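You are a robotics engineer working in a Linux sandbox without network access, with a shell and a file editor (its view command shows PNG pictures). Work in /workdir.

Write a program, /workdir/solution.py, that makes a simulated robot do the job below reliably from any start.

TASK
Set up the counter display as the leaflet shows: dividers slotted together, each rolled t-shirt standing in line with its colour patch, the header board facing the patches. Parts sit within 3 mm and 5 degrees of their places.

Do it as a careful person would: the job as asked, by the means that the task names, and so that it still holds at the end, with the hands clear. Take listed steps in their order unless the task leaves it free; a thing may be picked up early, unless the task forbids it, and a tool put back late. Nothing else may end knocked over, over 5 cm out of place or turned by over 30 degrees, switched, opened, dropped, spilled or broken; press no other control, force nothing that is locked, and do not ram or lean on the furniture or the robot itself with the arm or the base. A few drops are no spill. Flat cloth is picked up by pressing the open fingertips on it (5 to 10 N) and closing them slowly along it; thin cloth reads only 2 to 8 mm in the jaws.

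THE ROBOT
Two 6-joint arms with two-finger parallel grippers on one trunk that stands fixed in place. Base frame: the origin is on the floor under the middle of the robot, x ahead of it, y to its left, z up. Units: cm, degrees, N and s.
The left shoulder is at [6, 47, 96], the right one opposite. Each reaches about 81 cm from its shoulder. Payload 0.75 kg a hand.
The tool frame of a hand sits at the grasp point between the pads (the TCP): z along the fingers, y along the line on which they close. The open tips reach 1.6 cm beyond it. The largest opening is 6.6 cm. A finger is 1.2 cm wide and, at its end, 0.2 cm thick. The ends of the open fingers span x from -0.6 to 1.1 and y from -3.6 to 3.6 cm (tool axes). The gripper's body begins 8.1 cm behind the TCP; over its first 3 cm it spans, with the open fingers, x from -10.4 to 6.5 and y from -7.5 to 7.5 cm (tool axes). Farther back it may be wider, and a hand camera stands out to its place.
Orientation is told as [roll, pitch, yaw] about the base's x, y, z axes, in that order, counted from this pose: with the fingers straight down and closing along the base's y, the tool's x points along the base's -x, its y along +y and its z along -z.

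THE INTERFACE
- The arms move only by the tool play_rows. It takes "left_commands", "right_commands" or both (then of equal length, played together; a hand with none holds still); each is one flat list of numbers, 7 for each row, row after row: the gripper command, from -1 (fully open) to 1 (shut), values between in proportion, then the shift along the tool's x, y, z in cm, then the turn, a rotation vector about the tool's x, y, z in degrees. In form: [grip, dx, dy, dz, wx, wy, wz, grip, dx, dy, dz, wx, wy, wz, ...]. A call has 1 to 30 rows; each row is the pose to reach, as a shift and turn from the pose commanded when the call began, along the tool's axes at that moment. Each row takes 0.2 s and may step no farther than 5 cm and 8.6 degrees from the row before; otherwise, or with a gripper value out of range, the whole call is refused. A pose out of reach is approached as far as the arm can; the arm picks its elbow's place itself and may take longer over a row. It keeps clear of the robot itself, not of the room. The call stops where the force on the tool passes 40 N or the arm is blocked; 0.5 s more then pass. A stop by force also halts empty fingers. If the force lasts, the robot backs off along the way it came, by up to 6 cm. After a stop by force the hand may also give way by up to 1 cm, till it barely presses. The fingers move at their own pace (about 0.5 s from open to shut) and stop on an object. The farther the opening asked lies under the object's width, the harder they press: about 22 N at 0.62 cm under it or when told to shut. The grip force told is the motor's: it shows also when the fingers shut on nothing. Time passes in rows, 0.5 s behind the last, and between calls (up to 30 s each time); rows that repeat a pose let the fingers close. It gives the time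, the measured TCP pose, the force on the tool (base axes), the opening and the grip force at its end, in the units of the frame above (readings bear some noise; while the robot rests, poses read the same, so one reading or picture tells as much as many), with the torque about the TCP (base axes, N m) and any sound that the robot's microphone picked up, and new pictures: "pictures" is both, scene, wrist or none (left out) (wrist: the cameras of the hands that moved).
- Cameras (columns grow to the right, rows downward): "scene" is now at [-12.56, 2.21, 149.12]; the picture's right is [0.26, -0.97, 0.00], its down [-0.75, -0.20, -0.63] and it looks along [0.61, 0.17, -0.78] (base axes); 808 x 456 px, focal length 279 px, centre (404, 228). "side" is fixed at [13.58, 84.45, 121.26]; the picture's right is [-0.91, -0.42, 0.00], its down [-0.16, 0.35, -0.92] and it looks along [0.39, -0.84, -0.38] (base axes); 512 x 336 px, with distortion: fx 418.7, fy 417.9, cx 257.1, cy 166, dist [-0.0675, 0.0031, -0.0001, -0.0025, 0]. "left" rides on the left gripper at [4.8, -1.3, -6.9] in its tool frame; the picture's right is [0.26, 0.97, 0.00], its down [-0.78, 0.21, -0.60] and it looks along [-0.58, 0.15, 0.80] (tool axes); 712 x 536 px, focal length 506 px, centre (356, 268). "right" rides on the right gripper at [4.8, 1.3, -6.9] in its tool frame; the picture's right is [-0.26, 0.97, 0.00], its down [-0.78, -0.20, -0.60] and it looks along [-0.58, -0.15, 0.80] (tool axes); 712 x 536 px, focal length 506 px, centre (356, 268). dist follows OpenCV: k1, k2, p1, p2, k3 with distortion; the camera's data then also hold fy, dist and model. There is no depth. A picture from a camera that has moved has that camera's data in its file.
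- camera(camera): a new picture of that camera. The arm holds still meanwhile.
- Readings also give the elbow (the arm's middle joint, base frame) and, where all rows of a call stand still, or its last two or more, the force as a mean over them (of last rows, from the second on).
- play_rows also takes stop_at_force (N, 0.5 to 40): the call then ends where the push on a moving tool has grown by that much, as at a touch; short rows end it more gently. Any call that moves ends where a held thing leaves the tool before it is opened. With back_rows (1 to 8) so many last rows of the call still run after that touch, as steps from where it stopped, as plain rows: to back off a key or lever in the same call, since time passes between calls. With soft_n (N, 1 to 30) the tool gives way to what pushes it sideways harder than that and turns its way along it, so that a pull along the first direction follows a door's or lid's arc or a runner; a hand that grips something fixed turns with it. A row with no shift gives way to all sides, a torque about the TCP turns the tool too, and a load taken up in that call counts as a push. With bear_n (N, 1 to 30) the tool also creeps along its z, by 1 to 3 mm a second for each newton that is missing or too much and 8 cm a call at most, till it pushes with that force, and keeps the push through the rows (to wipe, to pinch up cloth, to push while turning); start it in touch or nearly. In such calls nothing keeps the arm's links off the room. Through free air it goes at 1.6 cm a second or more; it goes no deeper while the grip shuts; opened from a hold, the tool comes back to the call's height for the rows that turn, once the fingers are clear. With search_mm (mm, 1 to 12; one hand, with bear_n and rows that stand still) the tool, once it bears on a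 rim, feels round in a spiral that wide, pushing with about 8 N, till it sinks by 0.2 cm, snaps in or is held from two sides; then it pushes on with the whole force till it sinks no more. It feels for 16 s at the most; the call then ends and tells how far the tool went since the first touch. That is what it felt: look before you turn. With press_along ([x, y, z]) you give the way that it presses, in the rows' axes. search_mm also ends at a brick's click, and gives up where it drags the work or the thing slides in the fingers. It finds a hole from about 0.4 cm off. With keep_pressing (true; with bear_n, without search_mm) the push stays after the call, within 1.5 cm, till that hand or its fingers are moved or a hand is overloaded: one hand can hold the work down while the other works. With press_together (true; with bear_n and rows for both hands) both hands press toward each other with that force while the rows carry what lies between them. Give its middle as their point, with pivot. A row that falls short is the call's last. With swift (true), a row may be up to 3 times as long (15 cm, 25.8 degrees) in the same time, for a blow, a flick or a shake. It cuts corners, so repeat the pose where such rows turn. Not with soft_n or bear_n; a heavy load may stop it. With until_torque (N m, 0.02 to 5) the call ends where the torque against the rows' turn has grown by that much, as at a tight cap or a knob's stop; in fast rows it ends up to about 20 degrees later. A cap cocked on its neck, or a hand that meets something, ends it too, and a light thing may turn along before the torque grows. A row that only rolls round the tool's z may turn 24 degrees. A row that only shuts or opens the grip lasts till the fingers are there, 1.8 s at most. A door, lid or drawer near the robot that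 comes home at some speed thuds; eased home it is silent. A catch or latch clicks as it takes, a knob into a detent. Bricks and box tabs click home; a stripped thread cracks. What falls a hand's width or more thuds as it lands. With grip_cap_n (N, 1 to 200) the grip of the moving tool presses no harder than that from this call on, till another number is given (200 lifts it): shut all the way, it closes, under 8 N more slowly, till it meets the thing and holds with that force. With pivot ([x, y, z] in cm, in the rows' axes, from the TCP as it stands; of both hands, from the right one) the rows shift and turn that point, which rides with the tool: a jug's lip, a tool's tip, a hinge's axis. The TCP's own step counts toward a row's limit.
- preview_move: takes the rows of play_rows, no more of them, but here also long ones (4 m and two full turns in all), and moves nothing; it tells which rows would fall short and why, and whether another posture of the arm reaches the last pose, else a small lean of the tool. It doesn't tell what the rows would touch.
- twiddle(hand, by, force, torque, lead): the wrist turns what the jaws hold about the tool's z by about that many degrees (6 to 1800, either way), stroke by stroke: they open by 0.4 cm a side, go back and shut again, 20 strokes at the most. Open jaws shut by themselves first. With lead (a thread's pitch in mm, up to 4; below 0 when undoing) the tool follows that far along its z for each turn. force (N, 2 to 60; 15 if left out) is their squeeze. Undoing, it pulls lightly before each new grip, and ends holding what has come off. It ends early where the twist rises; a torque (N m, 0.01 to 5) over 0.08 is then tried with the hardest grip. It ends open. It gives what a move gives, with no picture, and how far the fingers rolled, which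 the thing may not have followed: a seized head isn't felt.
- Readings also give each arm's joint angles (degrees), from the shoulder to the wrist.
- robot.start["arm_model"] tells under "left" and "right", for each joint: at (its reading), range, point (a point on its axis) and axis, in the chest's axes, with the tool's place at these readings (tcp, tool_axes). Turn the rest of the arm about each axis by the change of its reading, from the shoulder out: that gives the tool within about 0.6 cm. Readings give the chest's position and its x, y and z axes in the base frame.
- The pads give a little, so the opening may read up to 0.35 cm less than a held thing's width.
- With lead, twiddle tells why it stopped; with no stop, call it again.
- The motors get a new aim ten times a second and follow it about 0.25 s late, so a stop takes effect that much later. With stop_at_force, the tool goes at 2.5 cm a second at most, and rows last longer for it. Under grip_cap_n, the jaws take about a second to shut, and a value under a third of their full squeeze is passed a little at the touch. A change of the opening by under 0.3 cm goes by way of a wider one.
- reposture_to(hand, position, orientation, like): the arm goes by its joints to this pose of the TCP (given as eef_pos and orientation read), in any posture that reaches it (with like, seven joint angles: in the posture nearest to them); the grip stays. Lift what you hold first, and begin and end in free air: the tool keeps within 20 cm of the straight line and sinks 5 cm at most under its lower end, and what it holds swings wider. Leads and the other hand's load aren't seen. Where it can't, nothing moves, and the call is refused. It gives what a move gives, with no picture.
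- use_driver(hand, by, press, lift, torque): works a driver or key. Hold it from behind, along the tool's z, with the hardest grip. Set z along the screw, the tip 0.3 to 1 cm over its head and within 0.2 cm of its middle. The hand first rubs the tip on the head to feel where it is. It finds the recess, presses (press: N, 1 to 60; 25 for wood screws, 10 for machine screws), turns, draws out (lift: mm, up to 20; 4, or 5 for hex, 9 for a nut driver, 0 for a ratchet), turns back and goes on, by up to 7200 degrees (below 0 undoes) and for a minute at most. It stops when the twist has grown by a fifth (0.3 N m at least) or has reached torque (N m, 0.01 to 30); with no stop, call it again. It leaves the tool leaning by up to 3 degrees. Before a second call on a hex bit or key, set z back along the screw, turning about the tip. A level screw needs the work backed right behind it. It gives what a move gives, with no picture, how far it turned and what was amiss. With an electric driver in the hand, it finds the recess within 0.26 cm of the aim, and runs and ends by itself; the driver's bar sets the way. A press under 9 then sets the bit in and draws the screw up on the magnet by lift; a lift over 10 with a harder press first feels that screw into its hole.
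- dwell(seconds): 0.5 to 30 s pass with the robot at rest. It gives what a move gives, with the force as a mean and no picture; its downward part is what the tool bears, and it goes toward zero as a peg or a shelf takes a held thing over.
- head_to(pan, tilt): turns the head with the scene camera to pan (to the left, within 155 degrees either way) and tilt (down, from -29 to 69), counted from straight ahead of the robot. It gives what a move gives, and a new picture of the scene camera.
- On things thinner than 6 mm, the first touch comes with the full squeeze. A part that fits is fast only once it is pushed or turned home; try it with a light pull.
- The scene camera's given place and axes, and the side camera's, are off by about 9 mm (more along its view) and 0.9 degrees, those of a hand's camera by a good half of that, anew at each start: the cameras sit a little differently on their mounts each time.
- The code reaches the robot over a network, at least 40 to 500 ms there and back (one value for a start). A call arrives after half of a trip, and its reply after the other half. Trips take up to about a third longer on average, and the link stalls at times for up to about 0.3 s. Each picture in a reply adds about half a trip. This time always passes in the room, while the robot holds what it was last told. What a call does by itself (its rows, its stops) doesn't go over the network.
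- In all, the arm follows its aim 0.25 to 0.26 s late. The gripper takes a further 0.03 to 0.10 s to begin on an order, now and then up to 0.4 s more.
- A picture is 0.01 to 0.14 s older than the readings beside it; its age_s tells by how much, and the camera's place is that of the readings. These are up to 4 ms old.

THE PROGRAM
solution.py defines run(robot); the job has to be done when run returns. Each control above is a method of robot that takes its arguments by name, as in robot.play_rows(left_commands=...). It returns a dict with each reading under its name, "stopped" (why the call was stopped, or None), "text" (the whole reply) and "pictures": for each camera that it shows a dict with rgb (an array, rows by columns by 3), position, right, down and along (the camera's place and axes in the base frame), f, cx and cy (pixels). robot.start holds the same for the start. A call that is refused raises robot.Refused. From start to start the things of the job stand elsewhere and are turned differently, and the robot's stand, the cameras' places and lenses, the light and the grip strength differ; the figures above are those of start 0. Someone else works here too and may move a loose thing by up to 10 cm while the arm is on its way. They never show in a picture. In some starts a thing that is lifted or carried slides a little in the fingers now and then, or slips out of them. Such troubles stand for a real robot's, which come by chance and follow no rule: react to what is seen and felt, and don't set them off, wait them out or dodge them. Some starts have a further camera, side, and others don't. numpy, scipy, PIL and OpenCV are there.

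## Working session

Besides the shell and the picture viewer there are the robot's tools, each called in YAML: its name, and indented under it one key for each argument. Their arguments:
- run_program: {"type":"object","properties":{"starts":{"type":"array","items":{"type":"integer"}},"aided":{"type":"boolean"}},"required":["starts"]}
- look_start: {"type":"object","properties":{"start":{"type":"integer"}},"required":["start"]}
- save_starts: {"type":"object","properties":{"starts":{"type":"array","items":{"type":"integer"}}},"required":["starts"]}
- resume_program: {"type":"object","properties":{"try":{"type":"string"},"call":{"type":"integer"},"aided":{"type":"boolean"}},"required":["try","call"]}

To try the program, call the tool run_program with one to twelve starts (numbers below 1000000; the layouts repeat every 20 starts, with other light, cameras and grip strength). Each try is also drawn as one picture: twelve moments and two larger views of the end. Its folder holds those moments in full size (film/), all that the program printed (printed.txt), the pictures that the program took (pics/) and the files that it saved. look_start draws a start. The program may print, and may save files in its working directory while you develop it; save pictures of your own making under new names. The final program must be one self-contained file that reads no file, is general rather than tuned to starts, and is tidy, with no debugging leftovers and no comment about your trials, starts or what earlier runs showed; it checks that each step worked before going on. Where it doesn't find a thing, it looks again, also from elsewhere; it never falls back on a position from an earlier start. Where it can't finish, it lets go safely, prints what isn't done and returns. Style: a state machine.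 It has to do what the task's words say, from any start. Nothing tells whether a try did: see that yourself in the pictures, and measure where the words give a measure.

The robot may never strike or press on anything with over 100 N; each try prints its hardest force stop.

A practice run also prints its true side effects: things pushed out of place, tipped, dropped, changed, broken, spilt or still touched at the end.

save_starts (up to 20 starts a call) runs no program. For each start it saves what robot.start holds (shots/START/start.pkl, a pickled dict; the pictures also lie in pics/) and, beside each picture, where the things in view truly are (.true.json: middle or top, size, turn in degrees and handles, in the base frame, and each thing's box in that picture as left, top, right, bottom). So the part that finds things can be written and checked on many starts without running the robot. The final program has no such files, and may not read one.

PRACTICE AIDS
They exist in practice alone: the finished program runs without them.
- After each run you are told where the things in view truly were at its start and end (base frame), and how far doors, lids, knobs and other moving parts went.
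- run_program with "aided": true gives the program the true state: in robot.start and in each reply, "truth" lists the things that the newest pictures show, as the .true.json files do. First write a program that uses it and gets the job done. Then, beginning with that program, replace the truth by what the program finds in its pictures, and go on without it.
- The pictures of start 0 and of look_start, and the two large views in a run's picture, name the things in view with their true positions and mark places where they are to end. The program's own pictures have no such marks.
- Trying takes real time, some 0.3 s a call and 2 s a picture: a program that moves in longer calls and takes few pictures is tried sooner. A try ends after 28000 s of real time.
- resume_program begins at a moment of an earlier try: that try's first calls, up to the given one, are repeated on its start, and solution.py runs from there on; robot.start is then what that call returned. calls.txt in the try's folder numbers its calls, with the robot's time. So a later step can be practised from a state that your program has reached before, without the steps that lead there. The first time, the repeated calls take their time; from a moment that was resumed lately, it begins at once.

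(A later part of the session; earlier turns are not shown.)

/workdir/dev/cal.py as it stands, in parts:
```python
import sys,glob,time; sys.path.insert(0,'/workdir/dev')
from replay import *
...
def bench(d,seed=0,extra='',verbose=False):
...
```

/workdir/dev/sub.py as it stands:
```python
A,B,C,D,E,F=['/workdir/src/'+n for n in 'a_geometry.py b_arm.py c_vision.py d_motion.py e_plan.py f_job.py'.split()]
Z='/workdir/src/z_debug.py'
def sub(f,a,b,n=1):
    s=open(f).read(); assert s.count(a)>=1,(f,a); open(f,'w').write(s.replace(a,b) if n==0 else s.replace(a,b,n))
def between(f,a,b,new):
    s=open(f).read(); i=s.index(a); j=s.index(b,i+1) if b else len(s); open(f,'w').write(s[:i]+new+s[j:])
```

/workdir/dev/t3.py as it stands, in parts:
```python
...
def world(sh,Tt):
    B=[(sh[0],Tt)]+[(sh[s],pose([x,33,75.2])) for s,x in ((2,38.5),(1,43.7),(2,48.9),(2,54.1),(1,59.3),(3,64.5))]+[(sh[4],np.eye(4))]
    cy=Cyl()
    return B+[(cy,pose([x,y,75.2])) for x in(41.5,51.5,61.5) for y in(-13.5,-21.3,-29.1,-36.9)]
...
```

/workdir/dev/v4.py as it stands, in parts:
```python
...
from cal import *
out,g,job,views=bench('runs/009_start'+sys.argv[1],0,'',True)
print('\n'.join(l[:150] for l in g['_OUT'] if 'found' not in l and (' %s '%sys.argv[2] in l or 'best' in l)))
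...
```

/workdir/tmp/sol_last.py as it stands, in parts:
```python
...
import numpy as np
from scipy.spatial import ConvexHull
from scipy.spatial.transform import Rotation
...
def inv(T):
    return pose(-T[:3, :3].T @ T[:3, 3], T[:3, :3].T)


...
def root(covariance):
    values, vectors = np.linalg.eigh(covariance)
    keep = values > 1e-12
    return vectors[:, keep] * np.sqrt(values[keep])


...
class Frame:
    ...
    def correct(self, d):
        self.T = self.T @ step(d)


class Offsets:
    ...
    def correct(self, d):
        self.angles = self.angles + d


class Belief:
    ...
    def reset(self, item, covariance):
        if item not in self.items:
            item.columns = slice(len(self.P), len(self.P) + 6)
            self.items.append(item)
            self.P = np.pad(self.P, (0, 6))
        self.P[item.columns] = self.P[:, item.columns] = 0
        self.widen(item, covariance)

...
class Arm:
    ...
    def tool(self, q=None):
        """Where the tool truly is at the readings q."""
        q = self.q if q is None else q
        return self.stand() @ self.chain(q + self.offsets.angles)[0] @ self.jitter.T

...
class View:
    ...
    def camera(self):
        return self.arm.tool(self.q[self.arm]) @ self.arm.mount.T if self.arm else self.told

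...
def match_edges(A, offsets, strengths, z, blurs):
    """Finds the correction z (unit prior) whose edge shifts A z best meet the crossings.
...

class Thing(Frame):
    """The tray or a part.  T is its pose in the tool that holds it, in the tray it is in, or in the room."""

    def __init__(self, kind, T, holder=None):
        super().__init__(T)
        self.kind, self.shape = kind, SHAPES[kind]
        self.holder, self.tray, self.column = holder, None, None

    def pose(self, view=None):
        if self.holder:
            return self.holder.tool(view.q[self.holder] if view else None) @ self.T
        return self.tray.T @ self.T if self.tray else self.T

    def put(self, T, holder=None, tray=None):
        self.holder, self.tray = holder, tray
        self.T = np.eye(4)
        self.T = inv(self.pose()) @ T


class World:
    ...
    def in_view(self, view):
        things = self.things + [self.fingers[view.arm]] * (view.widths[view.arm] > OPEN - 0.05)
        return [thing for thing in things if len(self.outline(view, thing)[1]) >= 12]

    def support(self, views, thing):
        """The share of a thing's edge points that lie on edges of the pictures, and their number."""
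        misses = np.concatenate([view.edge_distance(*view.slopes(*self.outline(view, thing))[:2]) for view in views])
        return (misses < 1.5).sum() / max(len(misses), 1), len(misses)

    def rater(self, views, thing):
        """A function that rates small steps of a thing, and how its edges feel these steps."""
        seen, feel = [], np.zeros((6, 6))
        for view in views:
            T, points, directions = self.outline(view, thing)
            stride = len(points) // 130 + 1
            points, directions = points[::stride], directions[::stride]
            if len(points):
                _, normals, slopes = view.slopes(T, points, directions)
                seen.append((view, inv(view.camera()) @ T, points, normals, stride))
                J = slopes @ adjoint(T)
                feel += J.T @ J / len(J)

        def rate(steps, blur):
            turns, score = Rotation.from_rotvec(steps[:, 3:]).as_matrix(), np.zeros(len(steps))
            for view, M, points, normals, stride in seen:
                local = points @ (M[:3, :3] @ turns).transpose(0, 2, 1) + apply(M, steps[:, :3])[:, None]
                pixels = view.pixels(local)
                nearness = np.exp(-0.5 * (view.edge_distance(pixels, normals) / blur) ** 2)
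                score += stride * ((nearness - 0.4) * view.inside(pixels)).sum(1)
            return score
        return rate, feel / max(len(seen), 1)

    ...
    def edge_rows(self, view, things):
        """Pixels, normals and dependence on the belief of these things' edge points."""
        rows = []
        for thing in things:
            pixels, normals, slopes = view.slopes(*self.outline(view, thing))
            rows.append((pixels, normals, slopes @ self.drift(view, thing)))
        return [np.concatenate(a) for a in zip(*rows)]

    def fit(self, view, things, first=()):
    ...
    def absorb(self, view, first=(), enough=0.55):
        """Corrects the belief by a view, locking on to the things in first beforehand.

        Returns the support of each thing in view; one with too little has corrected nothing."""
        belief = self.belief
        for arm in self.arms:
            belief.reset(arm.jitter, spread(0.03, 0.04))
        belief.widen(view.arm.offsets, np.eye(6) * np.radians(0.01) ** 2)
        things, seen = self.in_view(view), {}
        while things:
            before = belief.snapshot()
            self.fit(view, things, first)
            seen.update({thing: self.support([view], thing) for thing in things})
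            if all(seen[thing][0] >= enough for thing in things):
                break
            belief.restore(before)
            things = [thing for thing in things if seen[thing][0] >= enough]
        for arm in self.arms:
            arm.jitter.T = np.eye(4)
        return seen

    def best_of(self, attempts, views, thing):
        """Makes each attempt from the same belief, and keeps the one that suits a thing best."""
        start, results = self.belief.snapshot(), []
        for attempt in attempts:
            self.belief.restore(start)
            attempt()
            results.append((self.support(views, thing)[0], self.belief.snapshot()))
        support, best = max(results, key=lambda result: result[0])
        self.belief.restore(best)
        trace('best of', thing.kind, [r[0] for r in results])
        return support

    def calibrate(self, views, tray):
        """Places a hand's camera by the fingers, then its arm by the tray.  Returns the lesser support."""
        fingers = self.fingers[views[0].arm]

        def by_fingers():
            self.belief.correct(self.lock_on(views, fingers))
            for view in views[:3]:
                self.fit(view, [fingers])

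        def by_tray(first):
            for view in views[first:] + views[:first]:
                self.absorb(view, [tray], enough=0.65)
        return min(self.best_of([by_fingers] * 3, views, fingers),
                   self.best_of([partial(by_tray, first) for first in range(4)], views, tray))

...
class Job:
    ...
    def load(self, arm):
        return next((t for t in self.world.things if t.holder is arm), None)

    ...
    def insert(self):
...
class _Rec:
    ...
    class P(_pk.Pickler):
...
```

View /workdir/tmp/m.png

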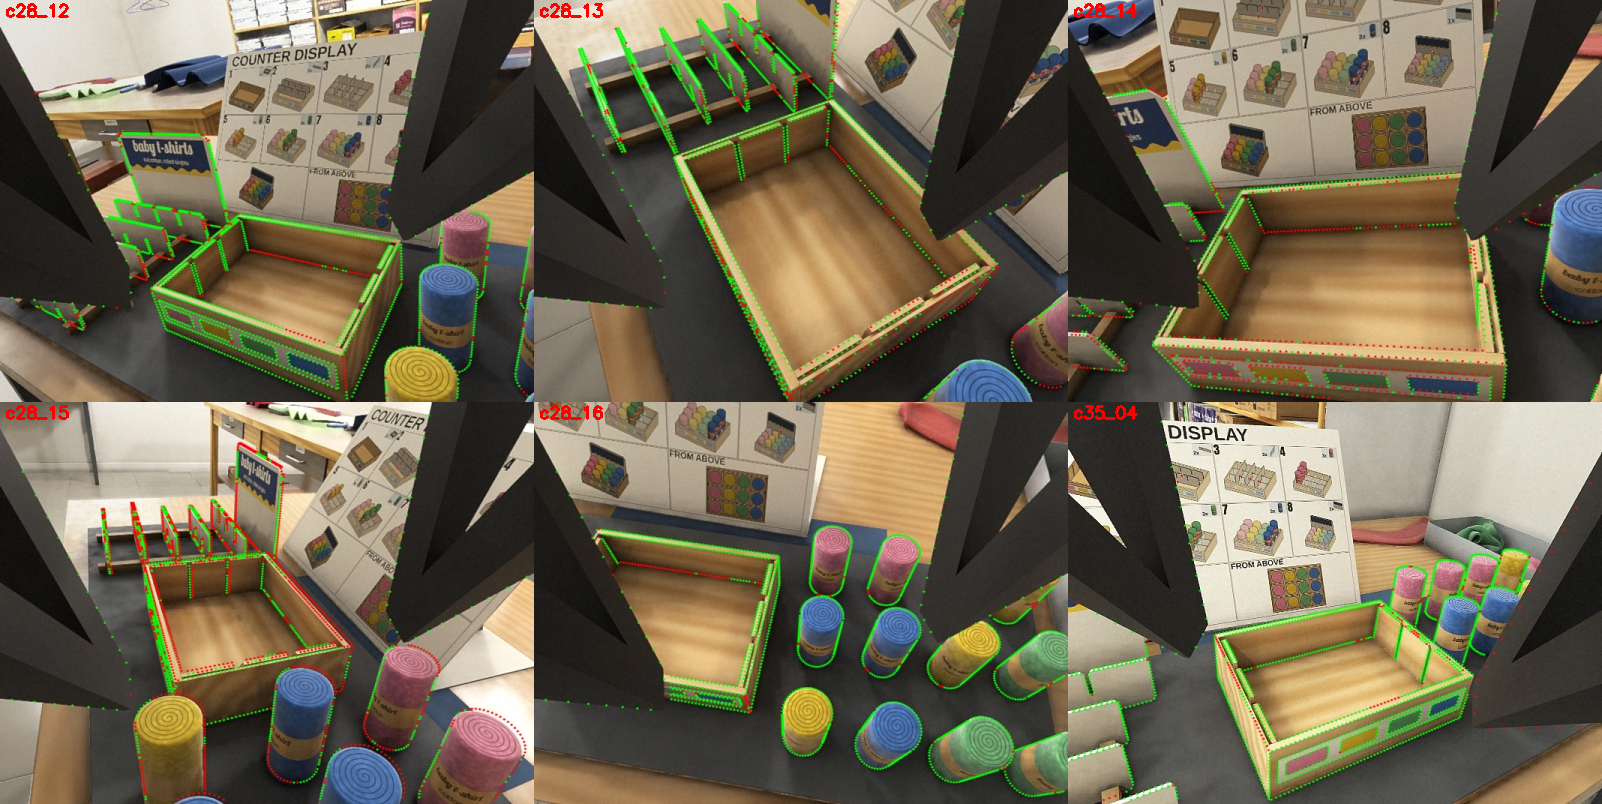

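```bash
cd /workdir; cat > dev/v5.py <<'EOF'
import sys; sys.path.insert(0,'/workdir/dev')
from cal import *
from scipy.optimize import least_squares
def go(s):
    out,g,job,views=bench('runs/009_start'+s,0,'')
    G=type('G',(),g); w=job.world; b=w.belief; txt=''
    spread,gap,step=g['spread'],g['gap'],g['step']
    b.P[:]=0; data={a:[] for a in job.arms}
    for v in views:
        if not v.arm: continue
        b.P[:]=0; b.reset(v.arm.jitter,spread(.3,.5))
        th=[t for t in w.in_view(v) if t.kind!='fingers']
        w.fit(v,th,[job.tray]); b.reset(v.arm.jitter,spread(.3,.5)); w.fit(v,th)
        sup=np.array([w.support([v],t) for t in th])
        data[v.arm].append((v.q[v.arm],v.camera(),sup[:,0]@sup[:,1]/sup[:,1].sum())); v.arm.jitter.T=np.eye(4)
    for a in job.arms:
        B,O,M=a.base.T,a.offsets.angles,a.mount.T
        def res(x):
            a.base.T,a.offsets.angles,a.mount.T=B@step(x[:6]),O+x[6:12],M@step(x[12:])
            r=[gap(C,a.tool(q)@a.mount.T)*np.repeat([1,57.3],3) for q,C,_ in data[a]]
            return np.r_[np.ravel(r)/.05,x[:12]*np.r_[.3,.3,.3,[10]*9],x[12:]*np.repeat([10,300],3)]
        x=least_squares(res,np.zeros(18)).x; r=res(x)[:-18].reshape(-1,6)*.05
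        txt+=f"{s} {a.name} sup {np.round([d[2] for d in data[a]],2)} rms {np.sqrt((r**2).mean(0)).round(3)} off {np.degrees(a.offsets.angles)} dx {x[:3]} {np.degrees(x[3:12])} {x[12:15]} {np.degrees(x[15:])}\n"
        if np.abs(r).max()>.12: txt+=str(r)+'\n'
    return txt
from multiprocessing import Pool
with Pool(2,maxtasksperchild=1) as p:
    for t in p.imap(go,sys.argv[1:]): print(t)
EOF
export OMP_NUM_THREADS=1 OPENBLAS_NUM_THREADS=1; python dev/v5.py 28 26 35 34
```

```text
28 left sup [0.93 0.91 0.91 0.89 0.88 0.9  0.89 0.91] rms [0.01 0.03 0.01 0.03 0.03 0.03] off [-0.66  0.45  0.14  4.32 -0.23 -3.03] dx [-0.03 -0.02  0.06] [-0.01 -0.01  0.01 -0.01  0.01  0.07 -0.02 -0.08 -0.02] [0.01 0.   0.02] [ 0.02 -0.   -0.01]
28 right sup [0.89 0.86 0.89 0.81 0.94 0.87 0.96 0.94] rms [0.03 0.06 0.04 0.04 0.04 0.06] off [ 0.01  0.33 -0.16  1.22 -4.55  2.04] dx [-0.04 -0.07  0.2 ] [-0.09 -0.11 -0.04 -0.04  0.05  0.14  0.16 -0.26 -0.03] [ 0.03 -0.02  0.06] [ 0.03 -0.06 -0.06]

26 left sup [0.9  0.9  0.92 0.89 0.9  0.89 0.9  0.92] rms [0.03 0.05 0.02 0.09 0.03 0.08] off [ 0.24 -0.36 -0.28 -3.44  3.98 -3.29] dx [0.01 0.04 0.17] [-0.03  0.01 -0.03  0.03  0.02  0.14 -0.02 -0.16  0.08] [-0.01 -0.07  0.08] [0.01 0.03 0.02]
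[[-0.03 -0.03  0.    0.    0.03 -0.12]
 [ 0.03  0.02 -0.02 -0.07  0.02  0.08]
 [ 0.05  0.02 -0.01  0.01 -0.02 -0.  ]
 [ 0.01  0.01 -0.   -0.01 -0.04 -0.02]
 [-0.03  0.09 -0.04  0.2   0.05  0.11]
 [ 0.   -0.02  0.   -0.05 -0.03 -0.09]
 [-0.04 -0.1   0.02  0.01 -0.    0.05]
 [ 0.02  0.01  0.04 -0.11  0.01 -0.04]]
26 right sup [0.91 0.9  0.92 0.86 0.95 0.89 0.96 0.95] rms [0.02 0.03 0.04 0.08 0.06 0.02] off [-0.22 -0.42  0.2   3.39  0.67  2.79] dx [-0.02 -0.    0.02] [-0.05 -0.01 -0.03 -0.03  0.04 -0.07  0.04  0.03 -0.05] [-0.   -0.03 -0.  ] [-0.01  0.02  0.02]
[[-0.04 -0.02  0.   -0.19  0.14  0.  ]
 [-0.01  0.01 -0.05  0.06 -0.    0.01]
 [-0.01  0.06 -0.02  0.07 -0.05  0.01]
 [-0.01  0.01  0.01  0.   -0.03  0.02]
 [ 0.03 -0.04  0.09  0.04  0.01 -0.03]
 [ 0.03 -0.02 -0.01 -0.    0.01 -0.02]
 [-0.01 -0.01 -0.02  0.02 -0.08  0.01]
 [ 0.01  0.    0.   -0.02 -0.    0.  ]]

35 left sup [0.93 0.93 0.93 0.89 0.91 0.91 0.69 0.92] rms [0.293 0.145 0.227 0.186 0.515 0.049] off [ 0.0979394  -0.2875607   0.17684268 -1.57183057  1.0835796   2.29289988] dx [-0.16070105 -0.19650389  0.03569766] [ 0.52332683  0.08025214  0.13952074 -0.13946659 -0.55290137 -0.06612749
  0.13740235  0.2279861  -0.28222697] [ 0.19094202 -0.19332255  0.19555449] [-0.188749   -0.22531024 -0.23506315]
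[[-0.0544089  -0.01298174  0.18766134  0.11048728  0.11188435  0.01022554]
 [-0.01706882 -0.11389266  0.07746258  0.20751876 -0.02281413 -0.02766952]
 [-0.04047936 -0.1467627   0.14484783  0.14998374  0.14292458 -0.01550509]
 [ 0.11860788  0.09263017 -0.0608634   0.00174922  0.20129978  0.05001098]
 [ 0.24302211 -0.14811506  0.08555199  0.19723325  0.31386932  0.0112036 ]
 [ 0.21082326  0.0886465  -0.05830756 -0.03384225  0.20798783 -0.05133453]
 [-0.70937184  0.30144004 -0.55124286 -0.3990802  -1.31617334  0.09450803]
 [ 0.24883912 -0.06100908  0.17489778  0.01982044  0.41266588 -0.06347439]]
35 right sup [0.92 0.9  0.92 0.86 0.96 0.89 0.96 0.95] rms [0.029 0.025 0.024 0.025 0.054 0.028] off [ 0.23793847  0.01331886 -0.13529042 -3.11394439  0.15323807  2.27906221] dx [-0.02166243 -0.02657896  0.09331032] [ 0.05387964  0.00274008  0.00908026  0.0090686   0.03375109  0.05739909
 -0.01833817 -0.09964712  0.01063077] [ 0.01161681 -0.02925951  0.05996166] [ 0.01106372 -0.02350557 -0.02249395]

34 left sup [0.93 0.92 0.91 0.89 0.89 0.92 0.91 0.92] rms [0.024 0.034 0.024 0.039 0.032 0.044] off [ 0.1853768  -0.27796302 -0.20937552 -2.82278374 -1.92253009  0.39859403] dx [0.05629849 0.03416298 0.01677306] [-0.00505628 -0.00539875 -0.03639396  0.03640941 -0.00615027  0.05153927
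 -0.0030358  -0.02563164  0.07124803] [-0.01806674 -0.01189972 -0.00772656] [0.00502679 0.0037791  0.01077919]
34 right sup [0.88 0.85 0.89 0.81 0.94 0.85 0.94 0.93] rms [0.023 0.018 0.027 0.03  0.043 0.035] off [ 0.20393303 -0.45203471 -0.07718834 -0.94094303 -3.28035375  0.91119396] dx [ 0.00981022 -0.07696855  0.03107728] [ 0.02528128 -0.06236237  0.02317103  0.0231719   0.05311331  0.01199639
  0.01699827 -0.03690642  0.04658505] [ 0.04110244 -0.00034127  0.04849192] [ 0.0361567  -0.00182044 -0.01746149]
```

```bash
cd /workdir; cat > tmp/e5.py <<'EOF'
import sys; sys.path.insert(0,'/workdir/dev')
from sub import *
sub(A,"from scipy.spatial import ConvexHull","from scipy.linalg import block_diag\nfrom scipy.spatial import ConvexHull")
sub(C,"belief.reset(arm.jitter, spread(0.03, 0.04))","belief.reset(arm.jitter, JITTER)")
sub(C,"class Thing(Frame):","JITTER = spread(0.05, 0.07)  # what the calibration of an arm leaves unexplained at each pose\n\n\nclass Thing(Frame):")
sub(C,"    def best_of(self",'''    def refine(self, views):
        """Fits the belief to all these views at once, each with a jitter of its own."""
        belief = self.belief
        for arm in self.arms:
            belief.reset(arm.jitter, spread(0, 0))
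        L = root(belief.P)
        z = np.zeros(L.shape[1])
        for _ in range(3):
            shared, own, crossings = [], [], []
            for view in views:
                pixels, normals, J = (a[::2] for a in self.edge_rows(view, self.in_view(view)))
                shared.append(J @ L)
                own.append(J[:, view.arm.jitter.columns] @ root(JITTER))
                crossings.append(view.crossings(pixels, normals, 6))
            A = np.hstack([np.vstack(shared), block_diag(*own)])
            better, information = match_edges(A, *map(np.vstack, zip(*crossings)), np.pad(z, (0, 6 * len(views))),
                                              (2, 1.5, 1.2, 1, 0.7, 0.7))
            belief.correct(L @ (better[:len(z)] - z))
            z = better[:len(z)]
        belief.P = L @ np.linalg.inv(information)[:len(z), :len(z)] @ L.T

    def best_of(self''')
sub(F,"""        for view in views:
            world.absorb(view)
        self.ground""","""        world.refine(views)
        self.ground""")
sub(C,"        return min(self.best_of([by_fingers] * 3, views, fingers),","        return min(self.best_of([by_fingers] * 2, views, fingers),")
EOF
python tmp/e5.py;export OMP_NUM_THREADS=1 OPENBLAS_NUM_THREADS=1; time python dev/cal.py 1 '009_*' | grep -v "of fingers"
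```

```text
009_start24 n=18 boards 0.08 shirts 0.05 | l sup 0.911 fing 0.95 off [ 0.1 -0.3 -0.5 -1.4 -1.  -2.1] mount [ 4.93 -1.07 -6.9 ] | r sup 0.888 fing 0.96 off [-0.2  0.5 -0.1  2.  -0.3 -0. ] mount [ 4.3   0.77 -6.71]
       8 best of tray [0.92 0.92 0.92 0.92]
      16 best of tray [0.88 0.88 0.88 0.89] 47s
009_start25 n=18 boards 0.07 shirts 0.08 | l sup 0.865 fing 0.92 off [-0.  -0.1 -0.2  0.5 -1.1 -2.5] mount [ 3.92 -1.11 -6.55] | r sup 0.896 fing 0.94 off [ 0.   0.   0.2 -0.8  0.9  2.8] mount [ 4.06  1.02 -6.32]
       8 best of tray [0.87 0.87 0.86 0.86]
      17 best of tray [0.90 0.66 0.90 0.90] 50s
009_start26 n=18 boards 0.10 shirts 0.08 | l sup 0.839 fing 0.93 off [ 0.2 -0.4 -0.4 -3.4  4.1 -3.4] mount [ 5.04 -1.53 -7.41] | r sup 0.868 fing 0.95 off [-0.2 -0.4  0.3  3.4  0.6  2.9] mount [ 4.59  0.88 -6.86]
       8 best of tray [0.52 0.72 0.72 0.78]
      17 best of tray [0.80 0.84 0.84 0.83] 47s
009_start27 n=18 boards 0.05 shirts 0.06 | l sup 0.895 fing 0.92 off [ 0.3 -0.2  0.3 -1.5 -2.1  3.8] mount [ 4.92 -1.08 -6.73] | r sup 0.890 fing 0.95 off [-0.1  0.3 -0.2 -0.6  1.5 -2.7] mount [ 5.22  1.31 -7.45]
       8 best of tray [0.91 0.87 0.91 0.90]
      16 best of tray [0.89 0.89 0.89 0.89] 46s
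009_start28 n=18 boards 0.05 shirts 0.05 | l sup 0.898 fing 0.92 off [-0.7  0.4  0.1  4.3 -0.2 -3. ] mount [ 4.72 -0.94 -5.79] | r sup 0.861 fing 0.91 off [ 0.   0.2 -0.3  1.3 -4.4  2. ] mount [ 4.6   1.27 -6.57]
       8 best of tray [0.92 0.92 0.92 0.92]
      16 best of tray [0.82 0.83 0.84 0.86] 37s
009_start29 n=18 boards 0.12 shirts 0.05 | l sup 0.876 fing 0.91 off [ 0.3  0.3 -0.7 -2.4 -0.9 -1.7] mount [ 4.69 -1.81 -6.93] | r sup 0.889 fing 0.93 off [-0.  -0.  -0.1 -0.5  1.1 -2.5] mount [ 4.72  1.22 -7.39]
       8 best of tray [0.88 0.88 0.88 0.88]
      16 best of tray [0.89 0.89 0.88 0.89] 39s
009_start30 n=18 boards 0.07 shirts 0.04 | l sup 0.901 fing 0.94 off [ 0.2 -0.2 -0.3 -1.7 -1.8  0.9] mount [ 5.24 -1.58 -7.55] | r sup 0.870 fing 0.90 off [-0.1 -0.2  0.2  0.2 -0.9 -1.2] mount [ 4.38  1.27 -7.05]
       9 best of tray [0.90 0.90 0.91 0.90]
      18 best of tray [0.87 0.86 0.86 0.86] 40s
009_start32 n=18 boards 0.07 shirts 0.06 | l sup 0.874 fing 0.94 off [ 0.1 -0.5  0.3 -1.1 -1.2 -0.5] mount [ 4.83 -1.21 -6.67] | r sup 0.867 fing 0.92 off [ 0.3  0.2 -0.1 -2.5  0.7  0.9] mount [ 4.1   0.73 -6.84]
       9 best of tray [0.88 0.88 0.89 0.88]
      17 best of tray [0.87 0.87 0.87 0.87] 42s
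009_start33 n=18 boards 0.08 shirts 0.06 | l sup 0.915 fing 0.96 off [-0.2  0.3  0.   2.5 -0.3  2.1] mount [ 4.96 -0.88 -7.55] | r sup 0.906 fing 0.94 off [ 0.1  0.3  0.4 -1.9  0.4 -0.2] mount [ 5.22  1.76 -7.41]
       9 best of tray [0.92 0.54 0.92 0.92]
      17 best of tray [0.90 0.90 0.90 0.90] 32s
009_start34 n=18 boards 0.08 shirts 0.05 | l sup 0.909 fing 0.64 off [ 0.3 -0.2 -0.3 -2.8 -1.9  0.3] mount [ 5.06 -0.44 -6.82] | r sup 0.870 fing 0.94 off [ 0.1 -0.5 -0.1 -1.  -3.2  0.9] mount [ 4.78  1.23 -7.16]
       8 best of tray [0.65 0.91 0.91 0.91]
      16 best of tray [0.86 0.85 0.85 0.86] 35s
009_start35 n=18 boards 0.09 shirts 0.08 | l sup 0.912 fing 0.48 off [ 0.2  0.3  0.3 -1.7  0.9  2.6] mount [ 4.21 -1.11 -6.42] | r sup 0.904 fing 0.95 off [ 0.3 -0.  -0.2 -3.1  0.2  2.3] mount [ 5.24  1.28 -7.49]
       9 best of tray [0.92 0.92 0.92 0.92]
      17 best of tray [0.91 0.90 0.91 0.91] 31s
real	4m8.950s
user	7m25.802s
sys	0m7.027s
```

```bash
cd /workdir; python - <<'EOF'
import pickle,glob
for f in sorted(glob.glob('runs/009_*/log.pkl')):
    s,log=pickle.load(open(f,'rb'))
    print(f[5:16],[(s[a+'_width'],sorted(set(l[2][a+'_width'] for l in log[6:27])),sorted(set(l[2][a+'_width'] for l in log[40:] if l[2][a+'_width']>6.3))) for a in ('left','right')])
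EOF
```

```text
009_start24 [(6.59, [6.59], [6.56, 6.59]), (6.59, [6.59], [6.56, 6.58, 6.59])]
009_start25 [(6.6, [6.6], [6.56, 6.6]), (6.6, [6.6], [6.55, 6.56, 6.57, 6.6])]
009_start26 [(6.6, [6.56], [6.54, 6.6]), (6.6, [6.6], [6.54, 6.56, 6.6])]
009_start27 [(6.6, [6.56], [6.58, 6.6]), (6.6, [6.6], [6.54, 6.6])]
009_start28 [(6.6, [6.57], [6.56, 6.6]), (6.6, [6.58], [6.56, 6.57, 6.58])]
009_start29 [(6.6, [6.6], [6.57, 6.6]), (6.6, [6.6], [6.6])]
009_start30 [(6.59, [6.59], [6.59]), (6.59, [6.59], [6.59])]
009_start32 [(6.59, [6.59], [6.59]), (6.59, [6.59], [6.55, 6.57, 6.59])]
009_start33 [(6.59, [6.59], [6.59]), (6.59, [6.59], [6.55, 6.59])]
009_start34 [(6.6, [6.54], [6.58, 6.6]), (6.6, [6.6], [6.6])]
009_start35 [(6.59, [6.55], [6.58, 6.59]), (6.59, [6.58], [6.55, 6.57, 6.58, 6.59])]
```

```bash
cd /workdir; python - <<'EOF'
import pickle,glob,numpy as np
np.set_printoptions(precision=0,suppress=True,linewidth=200)
for s in (24,32,33,35):
    st,log=pickle.load(open(f'runs/009_start{s}/log.pkl','rb'))
    for a in ('left','right'):
        q=np.array([l[2][a+'_joint angles'] for l in log]); print(s,a,q.min(0),q.max(0))
st,log=pickle.load(open(f'runs/009_start32/log.pkl','rb'))
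for i in range(377,399,2): print(i+1,log[i][2]['left_joint angles'],log[i][2]['left_contact_force'])
EOF
grep -E "plan" runs/009_start32/trace.txt | cut -c1-160; awk '$1>=376' runs/009_start32/trace.txt | grep -v " end " | cut -c1-180
```

```text
24 left [ -15.  -16.    0.   36.  -23.   40. -117.] [ 62.  60.   0. 121.  67. 116.  68.]
24 right [  -2.  -15.    0.   30.  -31.    6. -167.] [ 59.  59.   0. 152. 161. 120.  65.]
32 left [ -16.  -15.    0.   14.  -22.   40. -119.] [ 63.  70.   0. 121.  69. 116.  66.]
32 right [  -3.  -16.    0.   30.  -14.    6. -166.] [ 60.  58.   0. 152. 162. 119.  64.]
33 left [ -14.  -13.    0.   18.  -31.   39. -121.] [ 64.  66.   0. 122.  67. 112.  67.]
33 right [  -3.  -15.    0.   30.  -38.    6. -163.] [ 58.  58.   0. 152. 160. 119.  62.]
35 left [ -16.  -17.    0.   22.  -20.   37. -121.] [ 64.  63.   0. 122.  72. 112.  66.]
35 right [  -4.  -16.    0.   31.  -37.    7. -168.] [ 60.  58.   0. 152. 162. 119.  60.]
378 [-15.5, 69.6, 0.0, 13.6, 66.0, 107.0, -92.3] [-0.9, -0.5, 0.0]
380 [-8.6, 63.6, 0.0, 35.8, 64.9, 94.0, -102.0] [6.0, 1.8, 0.1]
382 [-8.7, 61.7, 0.0, 33.8, 65.0, 95.8, -99.0] [4.3, 1.3, -1.5]
384 [20.7, 51.7, 0.0, 37.7, 64.0, 72.3, -80.2] [-3.7, 1.4, -1.4]
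386 [20.6, 53.5, 0.0, 42.6, 66.1, 69.9, -85.9] [3.2, -1.0, -0.9]
388 [20.6, 54.2, 0.0, 44.0, 67.0, 69.0, -88.1] [0.2, -0.5, -0.9]
390 [20.6, 55.0, 0.0, 45.3, 67.6, 68.2, -90.0] [-2.5, 1.5, -1.3]
392 [20.6, 55.6, 0.0, 46.8, 68.6, 67.3, -92.7] [-2.2, 0.8, -0.4]
394 [20.6, 57.0, 0.0, 47.2, 69.2, 66.9, -94.5] [3.0, -1.1, -0.3]
396 [20.6, 57.0, 0.0, 47.2, 69.0, 66.9, -94.5] [-2.2, 0.3, -0.6]
398 [12.6, 47.5, 0.0, 57.0, 68.7, 73.7, -98.1] [-2.3, 0.5, -0.1]
 28 == plan left lo [43.98 32.95 75.26] -> [54.20 3.98 75.92] cost 3.47 tilt 30 grip [-0.00 1.79 5.10] yaw [-89.99 -89.96] str [38.00 57.37]
 49 == plan left lo [59.60 32.98 75.25] -> [48.93 3.99 75.92] cost 11.79 tilt 45 grip [-0.00 7.57 5.49] yaw [-90.07 -90.01] str [54.10 47.85]
 69 == plan left sh [38.75 32.96 75.28] -> [51.57 9.29 75.92] cost 1.90 tilt 10 grip [0.00 -0.10 5.14] yaw [-89.97 -0.01] str [34.66 56.68]
 91 == plan left sh [49.18 32.97 75.29] -> [51.57 3.98 75.92] cost 3.09 tilt 25 grip [-0.00 -0.81 5.12] yaw [-90.02 0.03] str [43.59 57.32]
115 == plan left sh [54.39 32.98 75.28] -> [51.57 -1.30 75.92] cost 5.33 tilt 25 grip [-0.00 4.69 5.12] yaw [-90.06 -0.01] str [48.34 58.13]
138 == plan right t-0 [61.77 -29.12 75.32] -> [38.50 2.00 75.32] cost 0.23 tilt 8 grip [0.14 0.00 8.23] yaw [0.00 60.00] str [56.10 56.26]
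155 == plan left t-0 [38.50 1.98 75.33] -> [56.85 11.92 75.92] cost 1.12 tilt 16 grip [-0.01 0.00 8.24] yaw [-50.05 -29.95] str [50.49 56.64]
172 == plan right t-0 [61.77 -21.31 75.32] -> [38.50 2.00 75.32] cost 0.48 tilt 12 grip [0.06 0.00 8.24] yaw [30.00 60.00] str [57.29 54.79]
188 == plan left t-0 [38.42 2.14 75.33] -> [51.54 11.92 75.92] cost 0.32 tilt 8 grip [0.14 0.00 8.23] yaw [-50.05 -29.96] str [53.25 55.34]
205 == plan right t-0 [61.77 -13.53 75.32] -> [46.26 11.94 75.92] cost 6.33 tilt 40 grip [-0.48 0.00 8.14] yaw [70.00 49.99] str [54.95 57.85]
222 == plan left t-1 [41.76 -13.51 75.37] -> [56.84 6.63 75.92] cost 5.61 tilt 36 grip [-0.40 0.00 8.17] yaw [-60.00 -79.90] str [58.16 56.46]
239 == plan right t-1 [61.80 -36.94 75.29] -> [51.57 6.64 75.92] cost 5.03 tilt 40 grip [-0.48 0.00 8.14] yaw [40.00 39.99] str [45.19 56.98]
259 == plan right t-1 [51.77 -29.12 75.33] -> [46.26 6.60 75.92] cost 3.58 tilt 32 grip [-0.33 0.00 8.19] yaw [60.00 50.08] str [40.96 55.96]
276 == plan right t-2 [41.78 -36.92 75.28] -> [56.87 1.32 75.92] cost 4.52 tilt 40 grip [-0.48 0.00 8.14] yaw [20.00 40.07] str [23.57 56.53]
293 == plan right t-2 [51.78 -36.93 75.29] -> [51.56 1.32 75.92] cost 2.75 tilt 32 grip [-0.33 0.00 8.19] yaw [10.00 40.06] str [35.84 55.39]
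310 == plan right t-2 [41.76 -29.11 75.33] -> [46.27 1.32 75.92] cost 1.68 tilt 20 grip [-0.09 0.00 8.24] yaw [30.00 50.06] str [33.26 55.99]
326 == plan right t-3 [41.76 -21.30 75.36] -> [56.87 -3.96 75.92] cost 3.04 tilt 32 grip [-0.33 0.00 8.19] yaw [40.00 40.10] str [33.02 55.49]
343 == plan right t-3 [51.77 -21.32 75.33] -> [51.57 -3.98 75.92] cost 1.49 tilt 20 grip [-0.09 0.00 8.24] yaw [30.00 40.08] str [45.58 55.74]
359 == plan right t-3 [51.74 -13.52 75.35] -> [46.25 -3.98 75.92] cost 1.39 tilt 20 grip [-0.09 0.00 8.24] yaw [40.00 40.05] str [49.80 52.07]
376 == plan left he [64.78 33.00 75.31] -> [59.54 3.98 75.92] cost 8.70 tilt 65 grip [-0.00 4.37 15.64] yaw [-90.11 -89.94] str [59.50 57.39]
399 == plan left he [64.78 33.00 75.31] -> [59.54 3.98 75.92] cost 8.70 tilt 65 grip [-0.00 4.37 15.64] yaw [-90.11 -89.94] str [59.50 57.39]
376  look 376 l cam 0.00 tr:0.90/623 sh:0.59/17 t-3:0.95/43 t-2:0.59/39 [0.01 0.03 0.00 -0.32 0.14 0.00] 0.6s
376  look 375 r cam 0.01 tr:0.92/197 t-3:1.00/50 [0.04 -0.05 -0.06 0.36 0.19 0.01] 0.6s
376 placed t-shirt [[0.95 43] [1.00 50]] [0.13 0.32] [0.10 0.06 0.03 0.25 0.20 0.04]
376 == plan left he [64.78 33.00 75.31] -> [59.54 3.98 75.92] cost 8.70 tilt 65 grip [-0.00 4.37 15.64] yaw [-90.11 -89.94] str [59.50 57.39]
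378  look 378 l cam 0.03 tr:0.77/79 he:0.94/117 [-0.07 -0.01 -0.00 0.11 -0.14 0.36] 0.5s
379   settle [0.08 0.09 0.36 0.03 -0.42 -0.15] [-0.07 0.05 -0.81 0.00 0.34 0.21] [1.00 1.00 1.00 1.00 -1.00 -1.00]
380   settle [-0.01 0.05 0.30 -0.04 -0.41 -0.39] [-0.05 0.05 -0.64 0.02 0.48 -0.02] [-1.00 1.00 -1.00 0.08 1.00 1.00]
382 grasp -> carry t=1136 w 0.21
383 carry -> align t=1142 w 0.21
384  look 384 r cam 0.00 tr:0.89/579 lo:0.50/12 he*:0.86/201 [0.12 0.12 0.04 -0.59 -0.05 0.30] 1.0s
385  look 385 l cam 0.00 he*:0.84/25 [0.02 -0.03 -0.03 0.06 -0.03 -0.07] 0.2s
386   settle [-0.09 -0.10 0.09 -0.22 -0.03 -0.25] [0.07 0.04 -0.13 0.21 0.18 -0.12] [-1.00 1.00 1.00 1.00 -1.00 -1.00]
387   settle [0.02 0.00 -0.00 -0.01 0.12 0.09] [-0.01 0.03 -0.04 0.00 -0.02 0.15] [1.00 1.00 -1.00 1.00 1.00 -1.00]
389  look 389 r cam 0.00 tr:0.90/574 lo:0.50/12 he*:0.93/114 t-2:0.57/40 [0.02 -0.02 0.09 0.08 -0.11 -0.05] 0.9s
389 down 4.67 True tool [0.08 0.03 -0.04 0.09 0.04 0.21] part [0.07 -0.00 -0.09 -0.02 0.12 0.17] tray [51.71 4.00 75.32] 0.03 w 0.21
391  look 391 r cam 0.00 tr:0.89/574 lo:0.58/12 he*:0.90/98 [-0.03 -0.02 0.09 0.03 -0.10 -0.09] 0.5s
391 down 3.17 True tool [0.01 -0.01 -0.16 0.19 0.28 0.08] part [-0.12 -0.06 -0.16 0.09 0.38 0.02] tray [51.71 4.00 75.32] 0.02 w 0.21
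393  look 393 r cam 0.00 tr:0.90/574 lo:0.50/12 he*:0.92/92 [0.04 -0.04 0.04 -0.03 -0.10 -0.21] 1.2s
393 down 1.50 True tool [-0.02 -0.03 0.15 -0.03 -0.12 -0.02] part [-0.01 -0.06 0.11 -0.14 0.06 0.14] tray [51.70 4.00 75.32] 0.02 w 0.21
395  look 395 r cam 0.00 tr:0.88/574 lo:0.50/12 he*:0.94/87 [-0.05 -0.03 0.08 0.01 -0.49 -0.12] 0.9s
395 down -0.05 True tool [-0.00 -0.00 0.01 -0.02 0.10 -0.06] part [-0.06 -0.11 0.02 -0.51 0.22 -0.03] tray [51.69 4.01 75.32] 0.02 w 0.21
395 insert -> release t=1173 w 0.21
399  look 399 r cam 0.00 tr:0.89/574 lo:0.50/12 he:0.93/122 [-0.01 -0.05 -0.09 0.15 0.01 0.31] 0.7s
399  look 398 l cam 0.03 he:0.90/106 [-0.05 0.02 0.03 -0.02 0.04 -0.41] 0.2s
399 placed header board [[0.93 122] [0.90 106]] [0.15 0.49] [-0.12 -0.15 -0.09 -0.38 0.27 -0.13]
399 == plan left he [64.78 33.00 75.31] -> [59.54 3.98 75.92] cost 8.70 tilt 65 grip [-0.00 4.37 15.64] yaw [-90.11 -89.94] str [59.50 57.39]
399 finish -> None t=1182 w 2.60
```

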